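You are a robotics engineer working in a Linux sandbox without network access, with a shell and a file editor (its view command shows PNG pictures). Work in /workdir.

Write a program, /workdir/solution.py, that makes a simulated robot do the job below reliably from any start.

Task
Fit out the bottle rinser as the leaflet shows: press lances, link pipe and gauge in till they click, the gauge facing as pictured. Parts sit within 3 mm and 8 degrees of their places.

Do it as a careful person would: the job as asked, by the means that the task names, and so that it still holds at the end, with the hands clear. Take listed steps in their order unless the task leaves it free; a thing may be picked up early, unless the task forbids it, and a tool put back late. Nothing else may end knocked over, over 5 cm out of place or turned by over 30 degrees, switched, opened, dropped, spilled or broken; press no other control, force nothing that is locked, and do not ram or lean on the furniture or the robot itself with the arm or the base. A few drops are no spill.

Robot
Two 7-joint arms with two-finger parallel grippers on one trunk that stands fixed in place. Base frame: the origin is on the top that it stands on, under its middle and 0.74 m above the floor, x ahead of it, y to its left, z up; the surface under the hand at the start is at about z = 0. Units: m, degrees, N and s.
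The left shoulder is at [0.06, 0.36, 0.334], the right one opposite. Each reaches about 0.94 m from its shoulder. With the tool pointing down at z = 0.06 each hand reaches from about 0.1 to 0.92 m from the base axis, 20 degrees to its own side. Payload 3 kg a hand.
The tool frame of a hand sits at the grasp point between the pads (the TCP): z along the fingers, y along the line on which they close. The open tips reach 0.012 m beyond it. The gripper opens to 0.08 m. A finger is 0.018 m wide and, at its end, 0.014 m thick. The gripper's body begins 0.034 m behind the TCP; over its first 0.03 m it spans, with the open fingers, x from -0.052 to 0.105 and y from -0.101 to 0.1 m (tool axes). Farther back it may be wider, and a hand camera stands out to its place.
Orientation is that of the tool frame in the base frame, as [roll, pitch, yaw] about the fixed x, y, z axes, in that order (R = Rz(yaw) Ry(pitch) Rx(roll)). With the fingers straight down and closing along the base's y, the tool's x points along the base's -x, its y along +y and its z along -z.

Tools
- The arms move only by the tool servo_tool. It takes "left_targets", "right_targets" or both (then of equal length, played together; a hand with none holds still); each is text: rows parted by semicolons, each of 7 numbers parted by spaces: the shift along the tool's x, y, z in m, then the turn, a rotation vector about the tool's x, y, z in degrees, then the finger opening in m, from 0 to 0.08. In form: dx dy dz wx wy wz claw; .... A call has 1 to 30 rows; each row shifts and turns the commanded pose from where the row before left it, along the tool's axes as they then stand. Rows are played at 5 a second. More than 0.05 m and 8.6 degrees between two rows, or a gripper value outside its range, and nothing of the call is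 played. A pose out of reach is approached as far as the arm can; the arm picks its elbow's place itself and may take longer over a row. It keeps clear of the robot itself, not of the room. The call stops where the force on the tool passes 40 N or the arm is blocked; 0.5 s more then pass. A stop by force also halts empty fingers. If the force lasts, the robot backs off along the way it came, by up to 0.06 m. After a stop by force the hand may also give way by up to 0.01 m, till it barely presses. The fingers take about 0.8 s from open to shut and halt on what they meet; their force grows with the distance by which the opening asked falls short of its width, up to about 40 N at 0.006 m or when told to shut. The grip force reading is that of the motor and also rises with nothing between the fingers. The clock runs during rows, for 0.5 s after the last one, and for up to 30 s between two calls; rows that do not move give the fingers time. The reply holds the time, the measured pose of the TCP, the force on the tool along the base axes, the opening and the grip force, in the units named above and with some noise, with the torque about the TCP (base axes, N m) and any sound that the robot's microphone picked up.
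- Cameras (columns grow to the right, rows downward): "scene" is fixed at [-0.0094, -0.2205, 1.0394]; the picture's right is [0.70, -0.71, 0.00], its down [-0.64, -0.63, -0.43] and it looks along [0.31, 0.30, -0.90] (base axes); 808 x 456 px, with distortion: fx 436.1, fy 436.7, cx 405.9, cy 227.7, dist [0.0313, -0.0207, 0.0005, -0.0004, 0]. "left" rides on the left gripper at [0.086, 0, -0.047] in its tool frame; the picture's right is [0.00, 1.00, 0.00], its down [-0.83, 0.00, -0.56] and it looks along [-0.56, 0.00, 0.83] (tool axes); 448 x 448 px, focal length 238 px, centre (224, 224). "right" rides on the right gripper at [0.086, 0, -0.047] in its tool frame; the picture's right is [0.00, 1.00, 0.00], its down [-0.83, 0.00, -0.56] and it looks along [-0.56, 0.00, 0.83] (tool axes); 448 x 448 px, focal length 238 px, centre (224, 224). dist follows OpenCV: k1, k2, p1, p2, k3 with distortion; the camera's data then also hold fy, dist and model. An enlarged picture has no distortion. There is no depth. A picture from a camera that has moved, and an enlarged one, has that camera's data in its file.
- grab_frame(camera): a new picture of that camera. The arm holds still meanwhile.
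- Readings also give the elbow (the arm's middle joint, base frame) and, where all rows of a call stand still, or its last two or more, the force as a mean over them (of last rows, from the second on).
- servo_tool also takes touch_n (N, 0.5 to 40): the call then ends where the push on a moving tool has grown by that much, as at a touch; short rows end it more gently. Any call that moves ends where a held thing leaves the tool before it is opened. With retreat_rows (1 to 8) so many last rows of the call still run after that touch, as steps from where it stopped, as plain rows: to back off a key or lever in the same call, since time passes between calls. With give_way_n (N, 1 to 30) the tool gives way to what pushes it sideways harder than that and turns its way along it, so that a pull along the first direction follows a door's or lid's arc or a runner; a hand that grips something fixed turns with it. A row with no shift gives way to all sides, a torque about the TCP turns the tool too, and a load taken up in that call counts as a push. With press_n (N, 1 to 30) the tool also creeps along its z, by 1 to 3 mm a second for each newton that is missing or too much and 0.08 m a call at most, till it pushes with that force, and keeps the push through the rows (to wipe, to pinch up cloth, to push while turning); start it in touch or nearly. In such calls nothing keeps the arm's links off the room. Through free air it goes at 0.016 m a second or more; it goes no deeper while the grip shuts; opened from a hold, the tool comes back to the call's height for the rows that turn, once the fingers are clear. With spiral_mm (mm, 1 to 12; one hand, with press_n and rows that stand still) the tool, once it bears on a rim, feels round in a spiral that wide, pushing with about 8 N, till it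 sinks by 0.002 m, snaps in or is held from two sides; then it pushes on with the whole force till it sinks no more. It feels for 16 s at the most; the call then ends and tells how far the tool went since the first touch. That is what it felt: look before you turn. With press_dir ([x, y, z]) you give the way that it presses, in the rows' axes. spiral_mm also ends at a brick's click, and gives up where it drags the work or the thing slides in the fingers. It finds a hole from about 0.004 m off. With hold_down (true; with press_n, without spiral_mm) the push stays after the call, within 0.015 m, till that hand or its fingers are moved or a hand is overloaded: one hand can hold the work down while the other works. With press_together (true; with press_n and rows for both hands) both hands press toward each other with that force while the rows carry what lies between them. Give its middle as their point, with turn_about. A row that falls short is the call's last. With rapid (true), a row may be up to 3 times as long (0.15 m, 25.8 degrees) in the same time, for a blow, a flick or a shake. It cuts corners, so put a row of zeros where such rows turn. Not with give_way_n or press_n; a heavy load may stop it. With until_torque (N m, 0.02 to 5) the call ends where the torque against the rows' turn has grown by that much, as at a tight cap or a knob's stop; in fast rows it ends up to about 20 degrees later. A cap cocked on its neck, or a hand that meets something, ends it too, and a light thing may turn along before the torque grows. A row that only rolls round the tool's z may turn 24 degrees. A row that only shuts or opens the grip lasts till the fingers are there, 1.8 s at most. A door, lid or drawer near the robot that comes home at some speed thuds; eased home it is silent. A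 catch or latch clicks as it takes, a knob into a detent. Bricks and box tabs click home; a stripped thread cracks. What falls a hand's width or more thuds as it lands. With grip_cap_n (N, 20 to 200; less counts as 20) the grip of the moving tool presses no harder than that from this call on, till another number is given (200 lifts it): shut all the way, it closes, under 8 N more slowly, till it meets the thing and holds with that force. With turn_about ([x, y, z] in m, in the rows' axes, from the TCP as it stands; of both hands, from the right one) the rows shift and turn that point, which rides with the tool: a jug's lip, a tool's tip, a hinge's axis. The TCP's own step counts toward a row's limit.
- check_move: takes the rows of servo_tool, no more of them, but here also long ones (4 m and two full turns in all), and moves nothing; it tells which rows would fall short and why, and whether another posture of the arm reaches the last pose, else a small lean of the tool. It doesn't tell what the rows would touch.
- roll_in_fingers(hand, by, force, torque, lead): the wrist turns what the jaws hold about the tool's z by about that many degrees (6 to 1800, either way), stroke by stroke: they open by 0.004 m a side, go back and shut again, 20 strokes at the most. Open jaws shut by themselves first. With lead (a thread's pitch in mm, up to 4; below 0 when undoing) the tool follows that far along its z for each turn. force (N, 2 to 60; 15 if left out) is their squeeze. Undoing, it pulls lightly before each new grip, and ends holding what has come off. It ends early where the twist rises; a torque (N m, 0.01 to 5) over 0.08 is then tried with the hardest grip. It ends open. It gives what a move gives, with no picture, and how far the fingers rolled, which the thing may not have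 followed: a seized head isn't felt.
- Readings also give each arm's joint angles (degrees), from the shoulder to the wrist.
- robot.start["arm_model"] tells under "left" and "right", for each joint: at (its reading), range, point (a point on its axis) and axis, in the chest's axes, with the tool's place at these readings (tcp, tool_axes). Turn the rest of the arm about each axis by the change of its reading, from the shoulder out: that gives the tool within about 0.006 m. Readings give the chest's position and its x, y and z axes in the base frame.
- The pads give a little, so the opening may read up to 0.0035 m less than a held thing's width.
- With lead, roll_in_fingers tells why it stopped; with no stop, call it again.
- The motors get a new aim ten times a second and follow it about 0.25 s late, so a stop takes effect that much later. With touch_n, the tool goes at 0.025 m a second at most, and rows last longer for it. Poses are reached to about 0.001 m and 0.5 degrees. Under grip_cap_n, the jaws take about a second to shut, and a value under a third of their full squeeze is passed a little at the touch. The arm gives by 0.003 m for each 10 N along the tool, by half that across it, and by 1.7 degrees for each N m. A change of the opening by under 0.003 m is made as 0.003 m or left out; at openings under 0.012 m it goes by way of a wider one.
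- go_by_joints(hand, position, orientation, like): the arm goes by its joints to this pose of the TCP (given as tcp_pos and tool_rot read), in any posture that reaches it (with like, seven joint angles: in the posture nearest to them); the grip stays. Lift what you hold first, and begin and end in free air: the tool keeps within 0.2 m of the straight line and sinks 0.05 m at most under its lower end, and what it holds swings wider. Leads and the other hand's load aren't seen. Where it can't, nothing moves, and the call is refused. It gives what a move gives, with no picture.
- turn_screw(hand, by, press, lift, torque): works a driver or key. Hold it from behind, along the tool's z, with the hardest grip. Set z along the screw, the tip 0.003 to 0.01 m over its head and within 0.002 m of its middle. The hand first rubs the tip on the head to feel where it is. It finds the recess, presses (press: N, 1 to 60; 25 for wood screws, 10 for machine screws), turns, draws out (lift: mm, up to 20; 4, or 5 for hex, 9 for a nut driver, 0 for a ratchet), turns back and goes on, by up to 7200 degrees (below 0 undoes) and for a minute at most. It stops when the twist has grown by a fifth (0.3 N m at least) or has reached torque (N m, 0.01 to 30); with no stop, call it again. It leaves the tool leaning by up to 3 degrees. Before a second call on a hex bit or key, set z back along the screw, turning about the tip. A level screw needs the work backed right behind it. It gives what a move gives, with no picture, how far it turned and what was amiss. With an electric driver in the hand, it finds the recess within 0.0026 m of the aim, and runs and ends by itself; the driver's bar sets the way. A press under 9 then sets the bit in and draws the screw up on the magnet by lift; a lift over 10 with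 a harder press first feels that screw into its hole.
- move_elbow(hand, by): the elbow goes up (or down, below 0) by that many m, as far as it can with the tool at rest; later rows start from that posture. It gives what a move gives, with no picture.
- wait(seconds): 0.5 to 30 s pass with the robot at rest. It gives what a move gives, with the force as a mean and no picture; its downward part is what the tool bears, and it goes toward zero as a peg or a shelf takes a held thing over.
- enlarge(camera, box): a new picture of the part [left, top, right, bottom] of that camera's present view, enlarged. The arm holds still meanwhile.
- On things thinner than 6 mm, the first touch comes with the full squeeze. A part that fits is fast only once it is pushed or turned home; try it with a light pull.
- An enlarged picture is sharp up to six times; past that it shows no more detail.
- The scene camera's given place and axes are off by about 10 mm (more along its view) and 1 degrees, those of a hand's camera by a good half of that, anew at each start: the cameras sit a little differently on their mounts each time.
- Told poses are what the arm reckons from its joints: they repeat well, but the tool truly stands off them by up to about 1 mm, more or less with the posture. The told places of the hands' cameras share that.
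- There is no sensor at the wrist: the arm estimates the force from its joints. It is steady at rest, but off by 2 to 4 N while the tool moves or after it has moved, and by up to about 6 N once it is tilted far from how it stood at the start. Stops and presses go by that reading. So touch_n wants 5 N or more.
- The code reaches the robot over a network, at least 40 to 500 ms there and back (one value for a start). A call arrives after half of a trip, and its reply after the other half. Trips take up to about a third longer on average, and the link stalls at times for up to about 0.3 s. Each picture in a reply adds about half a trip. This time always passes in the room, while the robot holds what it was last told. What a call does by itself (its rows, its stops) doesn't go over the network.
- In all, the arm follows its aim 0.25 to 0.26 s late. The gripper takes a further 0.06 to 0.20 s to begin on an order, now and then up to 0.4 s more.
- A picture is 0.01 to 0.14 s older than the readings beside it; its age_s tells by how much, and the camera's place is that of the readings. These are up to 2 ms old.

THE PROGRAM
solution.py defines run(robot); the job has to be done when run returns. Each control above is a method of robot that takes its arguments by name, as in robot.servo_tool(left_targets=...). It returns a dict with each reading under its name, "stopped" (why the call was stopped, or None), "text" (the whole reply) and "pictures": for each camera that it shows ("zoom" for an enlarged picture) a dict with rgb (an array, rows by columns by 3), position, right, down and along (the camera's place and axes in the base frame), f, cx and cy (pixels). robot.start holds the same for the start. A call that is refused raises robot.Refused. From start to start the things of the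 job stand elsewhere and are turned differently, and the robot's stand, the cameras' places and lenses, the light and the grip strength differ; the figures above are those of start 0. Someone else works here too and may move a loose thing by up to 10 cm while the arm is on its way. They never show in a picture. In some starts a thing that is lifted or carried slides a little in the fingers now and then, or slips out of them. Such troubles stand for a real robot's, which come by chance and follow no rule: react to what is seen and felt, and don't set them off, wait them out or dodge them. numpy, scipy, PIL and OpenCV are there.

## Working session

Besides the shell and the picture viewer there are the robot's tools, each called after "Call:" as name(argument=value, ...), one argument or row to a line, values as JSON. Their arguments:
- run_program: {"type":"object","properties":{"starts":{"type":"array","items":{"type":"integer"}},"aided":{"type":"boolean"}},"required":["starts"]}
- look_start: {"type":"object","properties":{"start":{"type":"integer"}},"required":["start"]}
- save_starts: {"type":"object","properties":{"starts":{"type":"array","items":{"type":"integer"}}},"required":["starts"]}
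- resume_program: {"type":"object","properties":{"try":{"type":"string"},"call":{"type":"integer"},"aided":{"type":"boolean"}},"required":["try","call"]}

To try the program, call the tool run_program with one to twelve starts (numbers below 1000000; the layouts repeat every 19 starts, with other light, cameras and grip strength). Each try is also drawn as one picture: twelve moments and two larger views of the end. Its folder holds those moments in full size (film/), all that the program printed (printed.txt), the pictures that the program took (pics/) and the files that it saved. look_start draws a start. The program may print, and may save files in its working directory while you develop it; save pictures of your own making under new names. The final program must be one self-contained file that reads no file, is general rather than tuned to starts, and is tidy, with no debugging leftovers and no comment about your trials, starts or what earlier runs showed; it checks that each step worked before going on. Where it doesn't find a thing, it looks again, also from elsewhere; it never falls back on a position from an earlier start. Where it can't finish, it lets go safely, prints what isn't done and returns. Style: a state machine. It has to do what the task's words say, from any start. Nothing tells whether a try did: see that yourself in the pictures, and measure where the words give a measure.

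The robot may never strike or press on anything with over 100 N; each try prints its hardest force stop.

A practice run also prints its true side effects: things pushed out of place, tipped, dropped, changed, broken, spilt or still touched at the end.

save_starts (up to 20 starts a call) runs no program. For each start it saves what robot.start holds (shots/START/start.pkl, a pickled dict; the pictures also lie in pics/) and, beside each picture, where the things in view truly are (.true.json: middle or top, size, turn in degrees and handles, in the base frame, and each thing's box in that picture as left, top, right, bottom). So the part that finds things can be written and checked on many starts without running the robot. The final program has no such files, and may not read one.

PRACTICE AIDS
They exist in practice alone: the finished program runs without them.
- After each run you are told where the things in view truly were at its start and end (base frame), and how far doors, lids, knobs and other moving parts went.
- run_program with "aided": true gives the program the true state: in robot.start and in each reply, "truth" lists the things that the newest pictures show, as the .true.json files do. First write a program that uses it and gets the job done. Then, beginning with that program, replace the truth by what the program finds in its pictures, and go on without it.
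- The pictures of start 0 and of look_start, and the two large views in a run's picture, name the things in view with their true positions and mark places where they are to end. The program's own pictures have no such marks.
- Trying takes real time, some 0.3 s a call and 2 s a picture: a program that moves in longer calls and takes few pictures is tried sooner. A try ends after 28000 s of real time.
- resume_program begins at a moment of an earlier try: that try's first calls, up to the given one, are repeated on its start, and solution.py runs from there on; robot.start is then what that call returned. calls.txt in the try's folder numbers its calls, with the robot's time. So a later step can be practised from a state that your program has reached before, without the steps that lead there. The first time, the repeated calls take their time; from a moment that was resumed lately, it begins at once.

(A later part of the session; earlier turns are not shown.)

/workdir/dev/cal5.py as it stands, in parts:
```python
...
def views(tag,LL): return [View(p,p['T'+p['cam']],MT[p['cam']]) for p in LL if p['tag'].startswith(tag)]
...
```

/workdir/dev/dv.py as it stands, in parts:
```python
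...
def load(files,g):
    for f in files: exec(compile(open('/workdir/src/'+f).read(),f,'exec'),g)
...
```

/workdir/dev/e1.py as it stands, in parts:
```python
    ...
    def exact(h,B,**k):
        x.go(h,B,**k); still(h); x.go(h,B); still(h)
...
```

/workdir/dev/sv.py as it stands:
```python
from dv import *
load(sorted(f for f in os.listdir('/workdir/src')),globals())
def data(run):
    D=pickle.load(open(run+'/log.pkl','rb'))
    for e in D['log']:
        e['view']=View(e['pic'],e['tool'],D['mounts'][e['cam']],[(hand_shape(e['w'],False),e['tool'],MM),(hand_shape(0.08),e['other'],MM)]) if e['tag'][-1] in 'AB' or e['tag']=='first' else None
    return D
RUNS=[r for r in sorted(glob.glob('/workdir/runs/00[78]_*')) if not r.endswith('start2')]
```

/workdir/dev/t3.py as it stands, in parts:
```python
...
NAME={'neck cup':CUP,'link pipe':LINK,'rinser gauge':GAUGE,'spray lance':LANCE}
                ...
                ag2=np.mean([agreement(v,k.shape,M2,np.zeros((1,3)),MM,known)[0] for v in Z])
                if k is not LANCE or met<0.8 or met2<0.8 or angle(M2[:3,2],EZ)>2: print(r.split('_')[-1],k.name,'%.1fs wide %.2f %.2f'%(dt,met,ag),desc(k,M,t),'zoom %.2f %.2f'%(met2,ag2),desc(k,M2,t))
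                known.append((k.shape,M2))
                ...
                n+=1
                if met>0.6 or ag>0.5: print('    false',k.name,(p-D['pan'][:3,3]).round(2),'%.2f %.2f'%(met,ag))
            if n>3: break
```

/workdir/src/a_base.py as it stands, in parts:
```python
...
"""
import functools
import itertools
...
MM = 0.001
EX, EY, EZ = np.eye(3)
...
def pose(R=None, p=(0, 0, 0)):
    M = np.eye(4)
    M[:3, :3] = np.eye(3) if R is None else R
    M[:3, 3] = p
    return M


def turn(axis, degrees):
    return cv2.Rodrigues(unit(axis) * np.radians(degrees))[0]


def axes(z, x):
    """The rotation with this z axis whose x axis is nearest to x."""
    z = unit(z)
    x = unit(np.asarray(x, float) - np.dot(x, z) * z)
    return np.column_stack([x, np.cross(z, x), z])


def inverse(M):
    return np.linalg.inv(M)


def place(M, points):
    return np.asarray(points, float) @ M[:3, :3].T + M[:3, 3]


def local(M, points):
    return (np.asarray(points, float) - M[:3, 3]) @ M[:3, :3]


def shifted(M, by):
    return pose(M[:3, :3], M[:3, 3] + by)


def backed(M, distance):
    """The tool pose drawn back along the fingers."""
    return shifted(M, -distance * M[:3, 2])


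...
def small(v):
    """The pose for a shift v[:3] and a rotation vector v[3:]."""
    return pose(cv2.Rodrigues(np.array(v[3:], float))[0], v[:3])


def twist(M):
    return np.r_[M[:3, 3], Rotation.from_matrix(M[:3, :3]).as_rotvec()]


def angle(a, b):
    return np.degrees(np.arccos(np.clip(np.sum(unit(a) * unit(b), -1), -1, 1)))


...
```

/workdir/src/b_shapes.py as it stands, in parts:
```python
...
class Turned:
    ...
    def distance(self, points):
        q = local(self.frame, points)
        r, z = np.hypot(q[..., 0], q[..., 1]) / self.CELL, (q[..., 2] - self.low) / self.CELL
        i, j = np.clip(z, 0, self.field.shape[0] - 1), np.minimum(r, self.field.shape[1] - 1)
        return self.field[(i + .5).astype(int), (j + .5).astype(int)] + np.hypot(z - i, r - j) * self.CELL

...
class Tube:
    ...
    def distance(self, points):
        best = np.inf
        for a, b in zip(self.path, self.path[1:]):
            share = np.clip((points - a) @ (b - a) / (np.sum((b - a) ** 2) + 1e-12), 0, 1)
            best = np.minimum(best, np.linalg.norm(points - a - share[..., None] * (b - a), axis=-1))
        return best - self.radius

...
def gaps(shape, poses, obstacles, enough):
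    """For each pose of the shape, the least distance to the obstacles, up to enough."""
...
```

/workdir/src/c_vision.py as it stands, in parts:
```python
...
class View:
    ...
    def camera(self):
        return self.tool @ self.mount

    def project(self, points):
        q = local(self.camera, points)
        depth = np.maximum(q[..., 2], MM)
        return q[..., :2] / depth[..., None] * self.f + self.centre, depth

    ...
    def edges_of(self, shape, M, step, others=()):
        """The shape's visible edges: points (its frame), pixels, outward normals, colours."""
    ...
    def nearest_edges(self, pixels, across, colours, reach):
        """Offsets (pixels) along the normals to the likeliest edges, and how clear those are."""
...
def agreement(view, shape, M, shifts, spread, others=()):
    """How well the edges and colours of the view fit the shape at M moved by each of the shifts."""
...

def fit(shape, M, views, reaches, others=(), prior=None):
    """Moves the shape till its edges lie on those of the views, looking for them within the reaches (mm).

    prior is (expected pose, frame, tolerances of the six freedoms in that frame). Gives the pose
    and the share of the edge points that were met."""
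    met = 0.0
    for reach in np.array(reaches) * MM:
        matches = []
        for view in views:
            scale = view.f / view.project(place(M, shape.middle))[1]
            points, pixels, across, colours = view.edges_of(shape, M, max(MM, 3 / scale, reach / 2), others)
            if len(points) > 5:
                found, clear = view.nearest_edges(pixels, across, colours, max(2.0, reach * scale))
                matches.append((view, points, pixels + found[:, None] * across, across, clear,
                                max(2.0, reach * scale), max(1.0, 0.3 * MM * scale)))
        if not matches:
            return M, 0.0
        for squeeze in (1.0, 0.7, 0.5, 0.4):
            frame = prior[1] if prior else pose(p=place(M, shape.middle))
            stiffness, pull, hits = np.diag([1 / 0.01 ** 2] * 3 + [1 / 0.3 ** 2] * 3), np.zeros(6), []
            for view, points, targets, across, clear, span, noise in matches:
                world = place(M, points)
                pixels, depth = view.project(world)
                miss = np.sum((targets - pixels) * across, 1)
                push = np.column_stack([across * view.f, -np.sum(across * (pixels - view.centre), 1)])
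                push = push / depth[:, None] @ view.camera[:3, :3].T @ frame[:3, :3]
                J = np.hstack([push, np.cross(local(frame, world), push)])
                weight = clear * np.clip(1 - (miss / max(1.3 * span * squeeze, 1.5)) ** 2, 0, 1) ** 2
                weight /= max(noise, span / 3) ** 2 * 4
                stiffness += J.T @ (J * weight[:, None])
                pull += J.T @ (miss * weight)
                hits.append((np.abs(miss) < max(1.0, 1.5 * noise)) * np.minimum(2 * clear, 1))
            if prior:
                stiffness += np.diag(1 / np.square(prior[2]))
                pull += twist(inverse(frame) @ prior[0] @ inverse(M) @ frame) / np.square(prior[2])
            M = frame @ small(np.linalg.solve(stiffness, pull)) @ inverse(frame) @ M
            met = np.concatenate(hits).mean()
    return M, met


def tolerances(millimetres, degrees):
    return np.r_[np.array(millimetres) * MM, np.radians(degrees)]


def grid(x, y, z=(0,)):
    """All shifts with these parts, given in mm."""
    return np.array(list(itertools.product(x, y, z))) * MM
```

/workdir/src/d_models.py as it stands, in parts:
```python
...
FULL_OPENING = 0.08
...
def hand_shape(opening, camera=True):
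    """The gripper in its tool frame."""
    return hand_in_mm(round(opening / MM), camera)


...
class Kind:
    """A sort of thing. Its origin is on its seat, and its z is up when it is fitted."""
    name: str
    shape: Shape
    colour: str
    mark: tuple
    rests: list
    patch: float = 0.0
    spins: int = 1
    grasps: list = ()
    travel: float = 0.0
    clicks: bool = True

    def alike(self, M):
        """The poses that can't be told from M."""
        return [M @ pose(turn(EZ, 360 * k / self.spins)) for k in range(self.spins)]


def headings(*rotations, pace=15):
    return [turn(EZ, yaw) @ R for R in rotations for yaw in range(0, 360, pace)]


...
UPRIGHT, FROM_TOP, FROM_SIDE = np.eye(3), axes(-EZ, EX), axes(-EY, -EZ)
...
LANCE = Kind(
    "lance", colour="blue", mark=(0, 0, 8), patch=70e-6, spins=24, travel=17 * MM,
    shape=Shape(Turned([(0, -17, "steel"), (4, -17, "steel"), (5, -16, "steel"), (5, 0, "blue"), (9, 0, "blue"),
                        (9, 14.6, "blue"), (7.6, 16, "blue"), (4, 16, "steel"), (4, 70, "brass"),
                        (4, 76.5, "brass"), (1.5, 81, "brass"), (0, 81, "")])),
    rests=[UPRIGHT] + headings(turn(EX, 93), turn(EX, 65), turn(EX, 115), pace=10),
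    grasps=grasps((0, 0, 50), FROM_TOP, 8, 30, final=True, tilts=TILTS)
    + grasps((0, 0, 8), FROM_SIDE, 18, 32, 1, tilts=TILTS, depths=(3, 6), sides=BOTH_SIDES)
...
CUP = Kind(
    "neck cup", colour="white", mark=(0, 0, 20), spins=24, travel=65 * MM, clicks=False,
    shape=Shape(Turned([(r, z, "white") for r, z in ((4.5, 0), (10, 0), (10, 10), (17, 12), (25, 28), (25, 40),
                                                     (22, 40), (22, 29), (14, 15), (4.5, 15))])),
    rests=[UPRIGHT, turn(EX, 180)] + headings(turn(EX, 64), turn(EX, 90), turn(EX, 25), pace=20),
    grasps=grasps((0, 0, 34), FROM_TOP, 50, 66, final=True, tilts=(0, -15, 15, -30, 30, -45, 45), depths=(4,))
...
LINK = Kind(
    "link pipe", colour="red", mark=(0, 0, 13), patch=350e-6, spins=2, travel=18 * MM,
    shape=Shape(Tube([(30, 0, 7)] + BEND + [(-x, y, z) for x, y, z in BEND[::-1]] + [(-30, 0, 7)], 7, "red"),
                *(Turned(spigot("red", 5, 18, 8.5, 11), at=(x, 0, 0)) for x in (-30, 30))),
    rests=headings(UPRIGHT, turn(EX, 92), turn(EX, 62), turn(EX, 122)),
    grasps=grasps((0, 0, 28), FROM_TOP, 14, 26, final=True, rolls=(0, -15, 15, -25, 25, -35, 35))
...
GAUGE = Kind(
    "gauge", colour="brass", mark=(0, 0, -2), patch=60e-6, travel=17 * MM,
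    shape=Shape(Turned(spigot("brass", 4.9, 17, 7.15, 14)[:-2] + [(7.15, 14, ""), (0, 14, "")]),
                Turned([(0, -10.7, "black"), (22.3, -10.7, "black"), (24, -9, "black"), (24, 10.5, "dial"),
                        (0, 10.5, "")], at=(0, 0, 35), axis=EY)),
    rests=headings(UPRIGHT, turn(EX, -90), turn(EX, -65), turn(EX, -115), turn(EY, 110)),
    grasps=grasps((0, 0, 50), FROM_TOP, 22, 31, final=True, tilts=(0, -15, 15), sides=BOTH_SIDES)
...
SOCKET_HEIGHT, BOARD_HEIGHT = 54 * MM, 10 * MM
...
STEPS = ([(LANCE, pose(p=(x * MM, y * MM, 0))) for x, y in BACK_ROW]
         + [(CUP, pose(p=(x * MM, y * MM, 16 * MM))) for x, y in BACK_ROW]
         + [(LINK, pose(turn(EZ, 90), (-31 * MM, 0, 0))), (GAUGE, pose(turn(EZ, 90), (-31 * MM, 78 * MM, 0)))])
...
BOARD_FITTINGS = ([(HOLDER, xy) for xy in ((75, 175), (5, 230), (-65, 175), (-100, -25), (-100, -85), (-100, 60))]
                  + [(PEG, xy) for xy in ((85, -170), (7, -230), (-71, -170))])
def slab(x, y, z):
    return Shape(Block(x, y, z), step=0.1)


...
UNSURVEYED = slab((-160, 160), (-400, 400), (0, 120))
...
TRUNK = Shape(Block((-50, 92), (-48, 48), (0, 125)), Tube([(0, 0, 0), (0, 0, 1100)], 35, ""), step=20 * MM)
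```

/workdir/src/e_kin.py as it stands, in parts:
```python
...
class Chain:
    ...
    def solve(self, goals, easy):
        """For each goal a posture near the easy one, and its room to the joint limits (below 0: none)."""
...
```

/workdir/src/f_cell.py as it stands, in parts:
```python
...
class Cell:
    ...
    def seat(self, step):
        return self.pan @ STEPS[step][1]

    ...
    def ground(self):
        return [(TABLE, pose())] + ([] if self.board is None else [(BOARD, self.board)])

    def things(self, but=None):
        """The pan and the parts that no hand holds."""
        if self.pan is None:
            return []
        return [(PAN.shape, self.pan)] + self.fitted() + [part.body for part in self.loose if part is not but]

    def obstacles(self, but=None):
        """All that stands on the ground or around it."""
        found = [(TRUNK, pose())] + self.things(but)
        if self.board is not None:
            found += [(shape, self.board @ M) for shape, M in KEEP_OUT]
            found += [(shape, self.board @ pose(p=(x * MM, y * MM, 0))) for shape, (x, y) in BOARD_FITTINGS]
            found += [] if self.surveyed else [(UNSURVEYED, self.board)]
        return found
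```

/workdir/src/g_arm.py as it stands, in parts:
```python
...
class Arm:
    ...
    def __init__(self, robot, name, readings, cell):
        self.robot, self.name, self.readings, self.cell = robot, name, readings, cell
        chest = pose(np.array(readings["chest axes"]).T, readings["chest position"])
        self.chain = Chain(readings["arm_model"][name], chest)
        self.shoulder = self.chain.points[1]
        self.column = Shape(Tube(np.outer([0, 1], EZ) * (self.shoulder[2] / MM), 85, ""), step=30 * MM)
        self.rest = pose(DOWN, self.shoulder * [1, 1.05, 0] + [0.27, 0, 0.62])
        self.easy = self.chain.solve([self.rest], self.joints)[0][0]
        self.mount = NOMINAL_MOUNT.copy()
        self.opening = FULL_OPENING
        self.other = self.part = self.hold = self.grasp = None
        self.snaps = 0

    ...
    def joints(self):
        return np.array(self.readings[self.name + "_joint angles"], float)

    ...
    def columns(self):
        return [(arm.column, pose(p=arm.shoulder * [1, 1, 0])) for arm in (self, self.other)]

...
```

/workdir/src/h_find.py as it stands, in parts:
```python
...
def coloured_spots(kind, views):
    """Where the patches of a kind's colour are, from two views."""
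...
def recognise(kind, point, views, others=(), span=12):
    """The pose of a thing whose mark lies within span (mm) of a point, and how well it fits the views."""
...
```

View /workdir/pics/a.png

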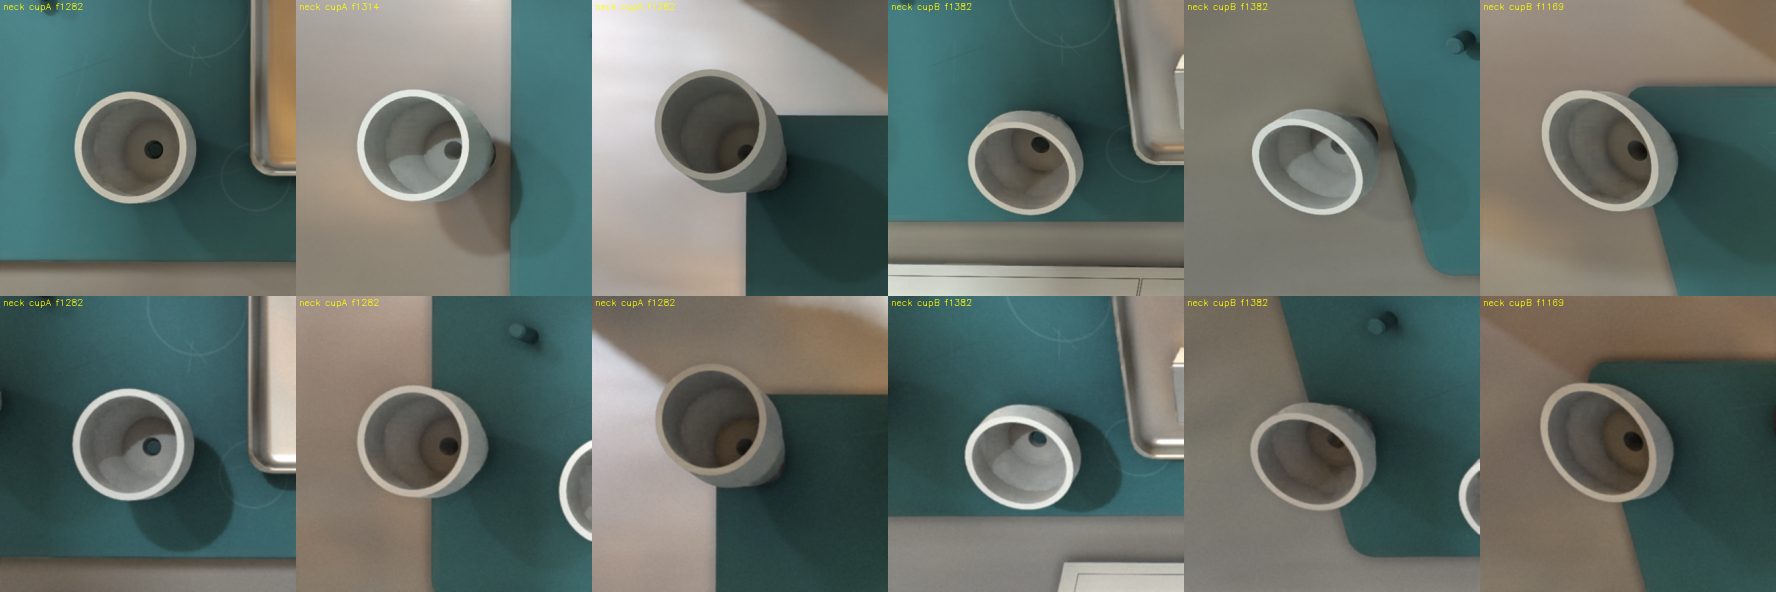

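```bash
cd /workdir; python3 - <<'E'
p='/workdir/src/c_vision.py'; s=open(p).read()
i=s.index('def fit('); j=s.index('def tolerances')
s=s[:i]+'''def fit(shape, M, views, reaches, others=(), prior=None):
    """Moves the shape till its edges lie on those of the views, looking for them within the reaches (mm).

    Each view may slide a little, as the place of its camera isn't exact. prior is (expected pose,
    frame, tolerances of the six freedoms in that frame). Gives the pose and a score from 0 to 1."""
    slides, met = np.zeros((len(views), 2)), 0.0
    for reach in np.array(reaches) * MM:
        matches, play = [], []
        for k, view in enumerate(views):
            scale = view.f / view.project(place(M, shape.middle))[1]
            play += [0.2 * MM * scale + 0.0015 * view.f] * 2
            points, pixels, across, colours = view.edges_of(shape, M, max(MM, 3 / scale, reach / 2), others)
            if len(points) > 5:
                pixels, span = pixels + slides[k], max(2.0, reach * scale)
                found, clear = view.nearest_edges(pixels, across, colours, span)
                matches.append((k, points, pixels + found[:, None] * across, across, clear, span,
                                max(1.0, 0.3 * MM * scale)))
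        if not matches:
            return M, 0.0
        for squeeze in (1.0, 0.7, 0.5, 0.4):
            frame, hits = prior[1] if prior else pose(p=place(M, shape.middle)), []
            stiffness = np.diag(1 / np.r_[tolerances([10] * 3, [17] * 3), play] ** 2)
            pull = np.r_[np.zeros(6), -slides.ravel() / np.square(play)]
            for k, points, targets, across, clear, span, noise in matches:
                view, world = views[k], place(M, points)
                pixels, depth = view.project(world)
                miss = np.sum((targets - pixels - slides[k]) * across, 1)
                push = np.column_stack([across * view.f, -np.sum(across * (pixels - view.centre), 1)])
                push = push / depth[:, None] @ view.camera[:3, :3].T @ frame[:3, :3]
                J = np.hstack([push, np.cross(local(frame, world), push), np.kron(np.eye(len(views))[k], across)])
                weight = clear * np.clip(1 - (miss / max(1.3 * span * squeeze, 1.5)) ** 2, 0, 1) ** 2
                weight /= max(noise, span / 3) ** 2 * 4
                stiffness += J.T @ (J * weight[:, None])
                pull += J.T @ (miss * weight)
                hits.append((np.abs(miss) < 1.5 * noise) * np.minimum(2 * clear, 1))
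            if prior:
                stiffness[:6, :6] += np.diag(1 / np.square(prior[2]))
                pull[:6] += twist(inverse(frame) @ prior[0] @ inverse(M) @ frame) / np.square(prior[2])
            move = np.linalg.solve(stiffness, pull)
            M = frame @ small(move[:6]) @ inverse(frame) @ M
            slides += move[6:].reshape(-1, 2)
            met = np.concatenate(hits).mean()
    near = grid(*[(-1, 0, 1)] * 3)
    return M, np.sqrt(met * np.mean([agreement(view, shape, M, near, 0.5 * MM, others).max() for view in views]))


'''+s[j:]
open(p,'w').write(s)
p='/workdir/dev/t3.py'; s=open(p).read()
s=s.replace("if met>0.6 or ag>0.5","if met>0.5").replace("if k is not LANCE or met<0.8 or met2<0.8 or angle(M2[:3,2],EZ)>2:","ALL.append((k.name,met,met2))\n                if met<0.65 or met2<0.82 or abs(angle(M2[:3,2],EZ)-t['tilt'])>2:").replace("ims=[]","ALL=[]")
s+='''
for k in NAME.values(): a=np.array([x[1:] for x in ALL if x[0]==k.name]); print(k.name,len(a),a.min(0),a.mean(0))
'''
open(p,'w').write(s)
E
(python3 dev/t3.py 0 > /tmp/a.txt & python3 dev/t3.py 1 > /tmp/b.txt; wait; cat /tmp/a.txt /tmp/b.txt) 2>&1 | cut -c1-150
```

```text
start0 lance 1.3s wide 0.63 0.42 [0, 0, 1] 0°/0 zoom 0.80 0.71 [0, 1, 0] 0°/0
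start0 lance 1.5s wide 0.61 0.39 [0, 0, 0] 0°/0 zoom 0.79 0.69 [0, 0, 1] 0°/0
start0 gauge 2.3s wide 0.70 0.54 [1, 0, 1] 95°/90 zoom 0.78 0.75 [0, 0, 0] 90°/90
    false neck cup [-0.27  0.27 -0.03] 0.53 0.38
start1 lance 1.9s wide 0.68 0.48 [0, 0, 0] 0°/0 zoom 0.82 0.76 [0, 1, 0] 0°/0
start1 gauge 1.8s wide 0.76 0.58 [-1, -1, 1] 96°/90 zoom 0.79 0.82 [0, 0, 0] 91°/90
    false neck cup [ 0.15  0.14 -0.03] 0.59 0.42
start14 lance 1.6s wide 0.61 0.42 [0, -1, 1] 1°/0 zoom 0.84 0.76 [0, -1, 1] 0°/0
start14 lance 1.7s wide 0.55 0.35 [0, -1, -11] 0°/0 zoom 0.86 0.81 [0, 0, -1] 0°/0
start14 gauge 2.2s wide 0.69 0.56 [-1, -1, 0] 95°/90 zoom 0.80 0.82 [-1, -1, -1] 89°/90
start3 lance 1.6s wide 0.63 0.44 [1, 1, 0] 0°/0 zoom 0.85 0.80 [1, 0, 1] 0°/0
start5 lance 1.6s wide 0.65 0.43 [0, 0, 0] 0°/0 zoom 0.80 0.72 [1, 1, 0] 0°/0
start5 lance 1.4s wide 0.62 0.40 [0, 0, 1] 0°/0 zoom 0.80 0.71 [0, 0, 1] 0°/0
start8 lance 1.6s wide 0.61 0.41 [0, 0, 1] 1°/0 zoom 0.81 0.74 [0, 0, 1] 0°/0
start8 gauge 1.9s wide 0.60 0.44 [-1, -1, 0] 96°/90 zoom 0.75 0.75 [0, -1, 0] 91°/90
neck cup 18 [0.7668 0.9063] [0.8611 0.9349]
link pipe 6 [0.706 0.855] [0.7593 0.8808]
gauge 6 [0.5957 0.7515] [0.6871 0.7975]
lance 18 [0.5509 0.7852] [0.6463 0.832 ]
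start15 lance 1.8s wide 0.65 0.46 [-1, 1, -1] 0°/0 zoom 0.83 0.77 [-1, 1, 0] 0°/0
start15 lance 1.5s wide 0.62 0.40 [0, 1, 0] 1°/0 zoom 0.83 0.78 [-1, 1, 1] 0°/0
start15 gauge 2.4s wide 0.70 0.56 [-1, 1, 1] 95°/90 zoom 0.81 0.81 [-1, 1, -1] 91°/90
start15 neck cup 1.2s wide 0.73 0.56 [1, 0, 3] 57°/64 zoom 0.72 0.78 [0, 2, 3] 64°/64
start15 neck cup 1.2s wide 0.44 0.27 [-1, -6, 0] 50°/64 zoom 0.68 0.77 [0, 2, 3] 64°/64
    false neck cup [ 0.15 -0.1  -0.03] 0.51 0.36
start11 lance 2.0s wide 0.63 0.44 [0, 0, 2] 1°/0 zoom 0.84 0.79 [0, 0, 1] 0°/0
start11 lance 1.6s wide 0.66 0.46 [0, 0, 2] 0°/0 zoom 0.81 0.72 [0, 1, 0] 0°/0
start11 lance 1.6s wide 0.64 0.44 [0, 0, 1] 0°/0 zoom 0.85 0.79 [0, 0, 1] 0°/0
start11 gauge 1.9s wide 0.76 0.61 [-1, -1, 2] 96°/90 zoom 0.82 0.79 [-1, 0, -1] 90°/90
    false neck cup [-0.23 -0.28 -0.03] 0.54 0.38
    false neck cup [-0.26  0.31 -0.03] 0.52 0.38
start18 gauge 2.1s wide 0.74 0.57 [0, -2, 0] 95°/90 zoom 0.78 0.81 [0, -1, -1] 91°/90
    false neck cup [-0.27  0.27 -0.03] 0.51 0.40
    false neck cup [-0.26 -0.28 -0.03] 0.56 0.41
    false neck cup [ 0.15 -0.15 -0.03] 0.59 0.43
start7 lance 1.8s wide 0.65 0.46 [1, 0, 0] 0°/0 zoom 0.81 0.79 [1, 0, 0] 0°/0
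start7 lance 1.4s wide 0.62 0.44 [1, 0, 1] 0°/0 zoom 0.82 0.76 [1, 0, 1] 0°/0
    false neck cup [-0.27  0.17 -0.03] 0.62 0.46
start9 lance 1.5s wide 0.63 0.45 [1, 0, 0] 0°/0 zoom 0.85 0.80 [0, 0, 0] 0°/0
start9 gauge 1.8s wide 0.68 0.55 [-1, 2, -4] 89°/90 zoom 0.80 0.81 [0, 0, -1] 90°/90
neck cup 19 [0.4389 0.6806] [0.842  0.9192]
link pipe 6 [0.7336 0.8546] [0.7877 0.8931]
gauge 6 [0.6828 0.7772] [0.749  0.8216]
lance 18 [0.6188 0.8056] [0.668  0.8414]
```

```bash
cd /workdir; wc -l src/*; cat src/h_find.py; grep -n "KEEP_OUT" -A5 src/d_models.py | head -20
```

```text
  105 src/a_base.py
  200 src/b_shapes.py
  184 src/c_vision.py
  156 src/d_models.py
   72 src/e_kin.py
   55 src/f_cell.py
  201 src/g_arm.py
   88 src/h_find.py
 1061 total


# ---------------------------------------------------------------- finding things

COARSE_TO_FINE, FINE = (5, 3.5, 2.5, 1.5, 1, 0.7), (2, 1.5, 1, 0.7)


def ray(view, pixel, heights):
    """The points at these heights that appear at a pixel."""
    eye, way = view.camera[:3, 3], view.camera[:3, :3] @ np.r_[(pixel - view.centre) / view.f, 1]
    return eye + np.outer((np.array(heights) - eye[2]) / min(way[2], -0.1), way)


def blobs(view, colour, smallest):
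    """The middles of the patches of a colour, largest first; smallest is an area on the table."""
    _, _, stats, middles = cv2.connectedComponentsWithStats(np.uint8(view.tints[colour] > 0.5))
    area = stats[:, cv2.CC_STAT_AREA] * (view.camera[2, 3] / view.f) ** 2
    return [middles[k] for k in np.argsort(-area) if k and area[k] > smallest]


def coloured_spots(kind, views):
    """Where the patches of a kind's colour are, from two views."""
    heights = np.arange(0, 0.1, 2 * MM)
    for view, second in (views, views[::-1]):
        partners = np.reshape(blobs(second, kind.colour, kind.patch), (-1, 2))
        for pixel in blobs(view, kind.colour, kind.patch):
            points = ray(view, pixel, heights)
            miss = np.linalg.norm(second.project(points)[0][:, None] - partners, axis=2).min(1, initial=99)
            yield points[miss.argmin()] if miss.min() < 6 else ray(view, pixel, [0.02])[0]


def round_spots(kind, views, middle, rests):
    """Where the outline of a kind shows in the views around a point, best first."""
    shifts, spots = grid(*[np.arange(-48, 49, 4)] * 2), []
    for tile, R in itertools.product(grid(range(-250, 251, 100), range(-400, 401, 100)), rests):
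        M = pose(R, middle * [1, 1, 0] + tile + 0.025 * EZ - R @ kind.mark * MM)
        score = np.mean([agreement(view, kind.shape, M, shifts, 3 * MM) for view in views], 0).reshape(25, 25)
        peaks = np.flatnonzero((score == cv2.dilate(score, np.ones((9, 9)))) & (score > 0.3))
        spots += [(score.flat[k], place(M, np.array(kind.mark) * MM) + shifts[k]) for k in peaks]
    return sorted(spots, key=lambda spot: -spot[0])


def recognise(kind, point, views, others=(), span=12):
    """The pose of a thing whose mark lies within span (mm) of a point, and how well it fits the views."""
    steps = np.linspace(-span, span, 9)
    shifts, trials = grid(steps, steps, steps[::2]), []
    for R in kind.rests:
        M = pose(R, point - R @ kind.mark * MM)
        score = sum(agreement(view, kind.shape, M, shifts, span / 5 * MM) for view in views)
        trials.append((score.max(), shifted(M, shifts[score.argmax()])))
    trials.sort(key=lambda trial: -trial[0])
    fits = [fit(kind.shape, M, views, COARSE_TO_FINE, others) for _, M in trials[:5]]
    return fit(kind.shape, max(fits, key=lambda found: found[1])[0], views, FINE, others)


def locate_sockets(M, views, span, others=()):
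    """The pose of the pan, looked for within span (mm) of M, and how well it fits the views."""
    steps = np.arange(-span, span + 1, 1.5)
    shifts = grid(steps, steps)
    trials = [(score.max(), shifted(M, shifts[score.argmax()] + z * MM * EZ)) for z in range(-span, span + 1, 4)
              for score in [sum(agreement(view, SOCKETS, shifted(M, z * MM * EZ), shifts, MM, others)
                                for view in views)]]
    return fit(SOCKETS, max(trials, key=lambda trial: trial[0])[1], views, (3, 2) + FINE, others)


def calibrate(sightings, pan):
    """Finds how the cameras sit on the hands from (arm, tool pose, pan in the camera's frame) triples.
    Corrects the arms' mounts; gives the pan's pose and the misfits of the sightings."""
    arms = list(dict.fromkeys(arm for arm, _, _ in sightings))

    def unpack(x):
        return pan @ small(x[:6]), {arm: NOMINAL_MOUNT @ small(v) for arm, v in zip(arms, x[6:].reshape(-1, 6))}

    def misfits(x):
        M, mounts = unpack(x)
        return np.array([twist(inverse(M) @ tool @ mounts[arm] @ seen) for arm, tool, seen in sightings])

    def residuals(x):
        M = unpack(x)[0]
        return np.r_[(misfits(x) / tolerances([0.5] * 3, (0.4, 0.4, 0.2))).ravel(),
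                     (x[6:].reshape(-1, 6) / tolerances([8] * 3, [1] * 3)).ravel(),
                     (M[2, 3] - SOCKET_HEIGHT) / (0.5 * MM), M[:2, 2] / np.radians(0.15)]

    x = least_squares(residuals, np.zeros(6 + 6 * len(arms)), loss="soft_l1", x_scale=MM).x
    M, mounts = unpack(x)
    for arm in arms:
        arm.mount[:] = mounts[arm]
    return M, np.linalg.norm(misfits(x)[:, :3], axis=1)
152:KEEP_OUT = [(slab((0, 300), (-320, 320), (0, 340)), pose(turn(EY, 35), (0.148, 0, -BOARD_HEIGHT))),  # leaflet
153-            (slab((375, 800), (-1500, 1500), (0, 1500)), pose()),  # wall behind the leaflet
154-            (slab((-800, 800), (600, 900), (0, 1500)), pose()),  # wall on the left
155-            (slab((265, 800), (-1500, -280), (320, 500)), pose())]  # shelf
156-TRUNK = Shape(Block((-50, 92), (-48, 48), (0, 125)), Tube([(0, 0, 0), (0, 0, 1100)], 35, ""), step=20 * MM)
```

```bash
cd /workdir; python3 - <<'E'
p='/workdir/src/d_models.py'; s=open(p).read()
s=s.replace('''        """The poses that can't be told from M."""
        return''','''        """The poses that can't be told from M; the first of a round thing has its y uppermost."""
        if self.spins > 2 and abs(M[2, 2]) < 0.99:
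            M = pose(axes(M[:3, 2], np.cross(EZ, M[:3, 2])), M[:3, 3])
        return''')
s=s.replace('''    grasps: list = ()
''','''    grasps: list = ()
    lies: list = ()
''')
s=s.replace('''    rests=[UPRIGHT] + headings(turn(EX, 93), turn(EX, 65), turn(EX, 115), pace=10),
''','''    lies=[turn(EX, 93)], rests=[UPRIGHT] + headings(turn(EX, 93), turn(EX, 65), turn(EX, 115), pace=10),
''')
s=s.replace('''    rests=[UPRIGHT, turn(EX, 180)] + headings(turn(EX, 64)''','''    lies=[UPRIGHT, turn(EX, 64), turn(EX, 180)],
    rests=[UPRIGHT, turn(EX, 180)] + headings(turn(EX, 64)''')
s=s.replace('''    rests=headings(UPRIGHT, turn(EX, 92)''','''    lies=[turn(EX, 94)], rests=headings(UPRIGHT, turn(EX, 92)''')
s=s.replace('''    rests=headings(UPRIGHT, turn(EX, -90)''','''    lies=[turn(EX, -90), turn(EX, 90)],
    rests=headings(UPRIGHT, turn(EX, -90)''')
i=s.index('KEEP_OUT = ['); j=s.index('TRUNK =')
s=s[:i]+'''LEAFLET = slab((0, 300), (-320, 320), (0, 340)), pose(turn(EY, 35), (0.148, 0, -BOARD_HEIGHT))
BACK_WALL, SHELF = slab((355, 800), (-1500, 1500), (0, 1500)), slab((255, 800), (-1500, -270), (310, 500))
SIDE_WALL = slab((-800, 800), (585, 900), (0, 1500))
SIDE_WALL_AT_NEAREST = pose(p=(0.3, -0.1, 0))
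'''+s[j:]
open(p,'w').write(s)
p='/workdir/src/f_cell.py'; s=open(p).read()
i=s.index('        found = [(TRUNK')
s=s[:i]+'''        if self.board is None:
            return [(TRUNK, pose()), (SIDE_WALL, SIDE_WALL_AT_NEAREST)]
        room = (BACK_WALL, SIDE_WALL, SHELF) + (() if self.surveyed else (UNSURVEYED,))
        return ([(TRUNK, pose()), (LEAFLET[0], self.board @ LEAFLET[1])] + [(shape, self.board) for shape in room]
                + [(shape, self.board @ pose(p=(x * MM, y * MM, 0))) for shape, (x, y) in BOARD_FITTINGS]
                + self.things(but))
'''
open(p,'w').write(s)
p='/workdir/src/g_arm.py'; s=open(p).read()
s=s.replace("self.shoulder * [1, 1.05, 0] + [0.27, 0, 0.62]","self.shoulder * [1, 0.97, 0] + [0.27, 0, 0.62]").replace("/ MM), 85,","/ MM), 92,")
s=s.replace("self.easy = self.chain.solve([self.rest], self.joints)[0][0]","self.easy = self.chain.solve([self.rest], self.joints * [0, 1, 0, 1, 0, 1, 1])[0][0]")
open(p,'w').write(s)
E
cat > src/i_plan.py <<'E'


# ---------------------------------------------------------------- planning

STAND_OFF, LIFT, HOVER = 55 * MM, 70 * MM, 8 * MM
STEEPEST = 50
LEAST_GAP, AMPLE_GAP, GROUND_GAP = 1.5 * MM, 10 * MM, 1.2 * MM
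HANDOVER_COST, DETOUR_COST = 3, 12


@dataclass
class Pick:
    arm: Arm
    part: Part
    pose: np.ndarray
    grasp: Grasp

    @property
    def tool(self):
        return self.pose @ self.grasp.tool


def lean_of(tools):
    return angle(np.array(tools)[..., :3, 2], -EZ)


def finger_gaps(grasp, tools, obstacles):
    """How far the hand, open or shut, stays from the obstacles at each pose."""
    return np.minimum(*(gaps(hand_shape(w), tools, obstacles, AMPLE_GAP) for w in (grasp.opening, grasp.width)))


def way_gap(grasp, tool, obstacles, rise=0.0):
    """How far the hand stays from the obstacles as it comes in open, and as it rises shut."""
    steps = np.array([0, 0.15, 0.3, 0.5, 0.75, 1])
    coming = gaps(hand_shape(grasp.opening), [backed(tool, s * STAND_OFF) for s in steps], obstacles, AMPLE_GAP)
    rising = gaps(hand_shape(grasp.width), [shifted(tool, s * rise * EZ) for s in steps], obstacles, AMPLE_GAP)
    return min(coming.min(), rising.min())


def gap_cost(gap):
    return np.where(gap < LEAST_GAP, np.inf, ((AMPLE_GAP - gap) / (5 * MM)) ** 2)


def reach_cost(arm, tools):
    """How awkward each pose is for the arm; infinite where it is out of reach."""
    postures, room = arm.chain.solve(np.array(tools), arm.easy)
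    wrist_turn = np.abs(postures[:, 6] - arm.joints[6])
    return np.where(room < 4, np.inf, np.maximum(0, 15 - room) / 5 + wrist_turn / 360 + postures[:, 1].clip(0) / 90)


def ranked(costs, things):
    return [(costs[k], things[k]) for k in np.argsort(costs) if np.isfinite(costs[k])]


class Planner:
    """Chooses hands, grasps and meeting places that the arms reach and that keep clear of everything."""

    def __init__(self, cell, arms):
        self.cell, self.arms = cell, arms
        self.failures = collections.Counter()

    def obstacles(self, but=None):
        return self.cell.obstacles(but) + self.arms[0].columns()

    def placings(self, arm, step, grasp, hold):
        """The tool poses that seat the held part, with their costs, best first."""
        kind, obstacles = STEPS[step][0], self.obstacles()
        tools = [seat @ inverse(hold) for seat in kind.alike(self.cell.seat(step))]
        if not grasp.final or lean_of(tools[0]) > STEEPEST:
            return
        costs = gap_cost(finger_gaps(grasp, tools, obstacles)) + reach_cost(arm, tools)
        for cost, tool in ranked(costs, tools):
            if way_gap(grasp, tool, obstacles, kind.travel + HOVER) >= LEAST_GAP:
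                yield cost, tool

    def finishing(self, step):
        """A function that tells what it costs an arm to do the step with a grasp."""
        @functools.cache
        def cost(arm, grasp):
            return next(self.placings(arm, step, grasp, inverse(grasp.tool)), (np.inf,))[0]
        return cost

    @staticmethod
    def takings(giver, kind, held, hold, finishing):
        """The final grasps, with the part's pose in the giver's hand, by which the other hand can take over."""
        finals = [grasp for grasp in kind.grasps if grasp.final]
        for grasp in sorted(finals, key=lambda g: g.cost + finishing(giver.other, g)):
            if np.isinf(finishing(giver.other, grasp)):
                return
            for M in kind.alike(hold):
                tool = M @ grasp.tool
                if (tool[2, 2] < 0.15 and way_gap(grasp, tool, [(hand_shape(held.width), pose())]) > 4 * MM
                        and way_gap(held, pose(), [(hand_shape(grasp.width), tool)]) > 4 * MM):
                    yield grasp, M

    def fits_between_fingers(self, pick):
        """What it costs to come near enough to the things round a part; infinite if the hand would touch."""
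        hand, kind = hand_shape(pick.grasp.opening), pick.part.kind
        if (gaps(hand, [pick.tool], self.cell.ground(), GROUND_GAP)[0] < GROUND_GAP
                or gaps(hand, [pick.grasp.tool], [(kind.shape, pose())], MM)[0] < MM):
            return np.inf
        return gap_cost(way_gap(pick.grasp, pick.tool, self.obstacles(pick.part), LIFT))

    def picks(self, step):
        """The ways to pick up a part for a step, best first."""
        kind, queue, finishing, order = STEPS[step][0], [], self.finishing(step), itertools.count()

        @functools.cache
        def sequel(arm, grasp):
            if np.isfinite(finishing(arm, grasp)):
                return finishing(arm, grasp)
            taking = next(self.takings(arm, kind, grasp, inverse(grasp.tool), finishing), None)
            return HANDOVER_COST if taking else DETOUR_COST

        for part in (part for part in self.cell.loose if part.kind is kind):
            ways = [(M, g) for M in kind.alike(part.pose) for g in kind.grasps if lean_of(M @ g.tool) <= STEEPEST]
            tools = [M @ g.tool for M, g in ways]
            for arm in self.arms if ways else ():
                costs = reach_cost(arm, tools) + lean_of(tools) / 30
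                costs += [g.cost + 2 * self.failures[arm, g] for _, g in ways]
                for cost, (M, g) in ranked(costs, ways):
                    least = cost + HANDOVER_COST * (not g.final)
                    heapq.heappush(queue, (least, next(order), cost, Pick(arm, part, M, g)))
        while queue:
            _, _, cost, pick = heapq.heappop(queue)
            if cost is None:
                yield pick
            elif np.isfinite(cost := cost + self.fits_between_fingers(pick)):
                heapq.heappush(queue, (cost + sequel(pick.arm, pick.grasp), next(order), None, pick))

    def meetings(self, giver, taker_tool):
        """Poses of the giver's tool where the other hand reaches taker_tool, given in the giver's frame."""
        pair = pose(axes(EZ + taker_tool[:3, 2] + 0.01 * EX, EZ - taker_tool[:3, 2]))
        facing = axes(-EZ, giver.other.shoulder - giver.shoulder)
        obstacles, pan = self.cell.ground() + self.obstacles(), self.cell.pan[:3, 3]
        for height in (0.2, 0.26, 0.33):
            places = list(itertools.product((0.27, 0.33, 0.4), (-0.12, 0, 0.12), (0, -40, 40), (0, -30, 30), (0, -20, 20)))
            tools = np.array([pose(turn(EZ, yaw) @ turn(EY, pitch) @ turn(EX, roll) @ facing, (x, y, height))
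                              for x, y, pitch, yaw, roll in places]) @ inverse(pair)
            costs = reach_cost(giver, tools) + reach_cost(giver.other, tools @ taker_tool)
            costs += [abs(pitch) / 60 + abs(yaw) / 40 + abs(roll) / 30 - 5 * min(0.12, np.hypot(x - pan[0], y - pan[1]))
                      for x, y, pitch, yaw, roll in places]
            for _, tool in ranked(costs, tools)[:12]:
                if gaps(hand_shape(FULL_OPENING), [tool, tool @ taker_tool], obstacles, 15 * MM).min() >= 15 * MM:
                    yield tool

    def free_places(self, arm):
        """Tool poses that put the held part down on a free piece of the board."""
        kind, obstacles = arm.part.kind, self.obstacles()
        spots = place(self.cell.board, grid(range(-100, 61, 20), range(-240, 241, 20)))
        free = np.min([shape.distance(local(M, spots + 0.015 * EZ)) for shape, M in obstacles], 0)
        spots = spots[np.argsort(-free)[:12]]
        for R in list(kind.lies) + [(arm.tool @ arm.hold)[:3, :3]]:
            turned = [M for yawed in headings(R, pace=30) for M in kind.alike(pose(yawed))
                      if lean_of(M @ inverse(arm.hold)) <= STEEPEST + 15]
            turned.sort(key=lambda M: round(lean_of(M @ inverse(arm.hold))))
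            foot = R @ kind.shape.middle * [1, 1, 0] + (kind.shape.points @ R[2]).min() * EZ
            parts = [pose(M[:3, :3], spot - M[:3, :3] @ kind.shape.middle * [1, 1, 0] - foot[2] * EZ)
                     for M in turned[:12] for spot in spots]
            tools = [M @ inverse(arm.hold) for M in parts]
            costs = reach_cost(arm, tools) + reach_cost(arm.other, tools).clip(0, 2) if tools else []
            for _, (M, tool) in ranked(costs, list(zip(parts, tools))):
                if (gaps(kind.shape, [M], obstacles, AMPLE_GAP)[0] > 5 * MM
                        and way_gap(arm.grasp, tool, obstacles, LIFT) > 5 * MM):
                    yield tool
E
sed -i 's/^import functools$/import collections\nimport functools\nimport heapq/' src/a_base.py
cat > dev/lay.py <<'E'
from dv import *
load(sorted(f for f in os.listdir('/workdir/src')),globals())
NAME={'neck cup':CUP,'link pipe':LINK,'rinser gauge':GAUGE,'spray lance':LANCE}
def layout(s):
    """true poses of start s from the saved truth (tilt sign by the collected pictures where there are any)"""
    T={}
    for f in glob.glob(f'/workdir/shots/{s}/pics/*.true.json'):
        for t in json.load(open(f))['things']: T[(t['name'],tuple(t['centre']))]=t
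    return list(T.values())
E
cat > dev/mklay.py <<'E'
from sv import *
NAME={'neck cup':CUP,'link pipe':LINK,'rinser gauge':GAUGE,'spray lance':LANCE}
out={}
for r in RUNS[int(sys.argv[1])::2]:
    D=data(r); truth=[t for e in D['log'] if e['tag']=='wideA' for t in e['truth'] if t['name'] in NAME]; P=[]
    for t in truth:
        k=NAME[t['name']]
        if t['tilt']==0 and k is not LINK: M=pose(p=np.array(t['centre'])-k.shape.middle)
        else:
            Z=[e['view'] for e in D['log'] if e['tag'][:-1]==t['name'] and np.linalg.norm(e['target'][0]-t['centre'])<0.002]
            W=[e['view'] for e in D['log'] if e['tag'].startswith('wide')]
            p=t['centre'] if k is CUP else min(coloured_spots(k,W),key=lambda p:abs(np.linalg.norm(p-t['centre'])-0.023*(k is GAUGE)))
            M,_=recognise(k,np.array(p),Z)
        P.append((t['name'],M)); print(r.split('_')[-1],t['name'],t['yaw'],t['tilt'],np.round(Rotation.from_matrix(M[:3,:3]).as_euler('xyz',degrees=True))) if t['tilt'] else 0
    out[int(r.split('start')[-1])]=(D['pan'],P)
pickle.dump(out,open(f'dev/lay{sys.argv[1]}.pkl','wb'))
E
(python3 dev/mklay.py 0 > /tmp/a.txt & python3 dev/mklay.py 1 > /tmp/b.txt; wait; cat /tmp/a.txt /tmp/b.txt) 2>&1 | cut -c1-150
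```

```text
start0 link pipe -96.0 125 [125.   1. -96.]
start0 rinser gauge 132.0 90 [-90.  -1. -48.]
start1 link pipe -158.0 95 [  95.    0. -158.]
start1 rinser gauge -27.0 90 [-92.  -0. 153.]
start14 link pipe -167.0 95 [  95.    0. -167.]
start14 rinser gauge -100.0 90 [-90.  -0.  80.]
start3 link pipe 0.0 126 [126.   0.  -0.]
start3 rinser gauge -78.0 90 [-90.   0. 101.]
start5 link pipe -168.0 95 [  95.   -0. -168.]
start5 rinser gauge 68.0 90 [ -90.    0. -112.]
start8 link pipe -59.0 95 [ 95.  -0. -59.]
start8 rinser gauge -37.0 90 [-91.  -0. 143.]
start15 neck cup -29.0 64 [ 59.  33. -24.]
start15 link pipe 97.0 95 [94.  0. 98.]
start15 rinser gauge -127.0 90 [-91.   1.  52.]
start11 link pipe -24.0 82 [ 81. -10. -24.]
start11 rinser gauge -57.0 90 [-90.  -0. 123.]
start18 link pipe -89.0 126 [126.   0. -88.]
start18 rinser gauge 42.0 90 [ -92.    1. -139.]
start4 rinser gauge 174.0 90 [-90.  -1.  -6.]
start7 link pipe 40.0 95 [94.  0. 39.]
start7 rinser gauge -17.0 90 [-90.   1. 163.]
start9 link pipe 107.0 82 [ 82.  -6. 107.]
start9 rinser gauge -131.0 90 [-91.   0.  49.]
```

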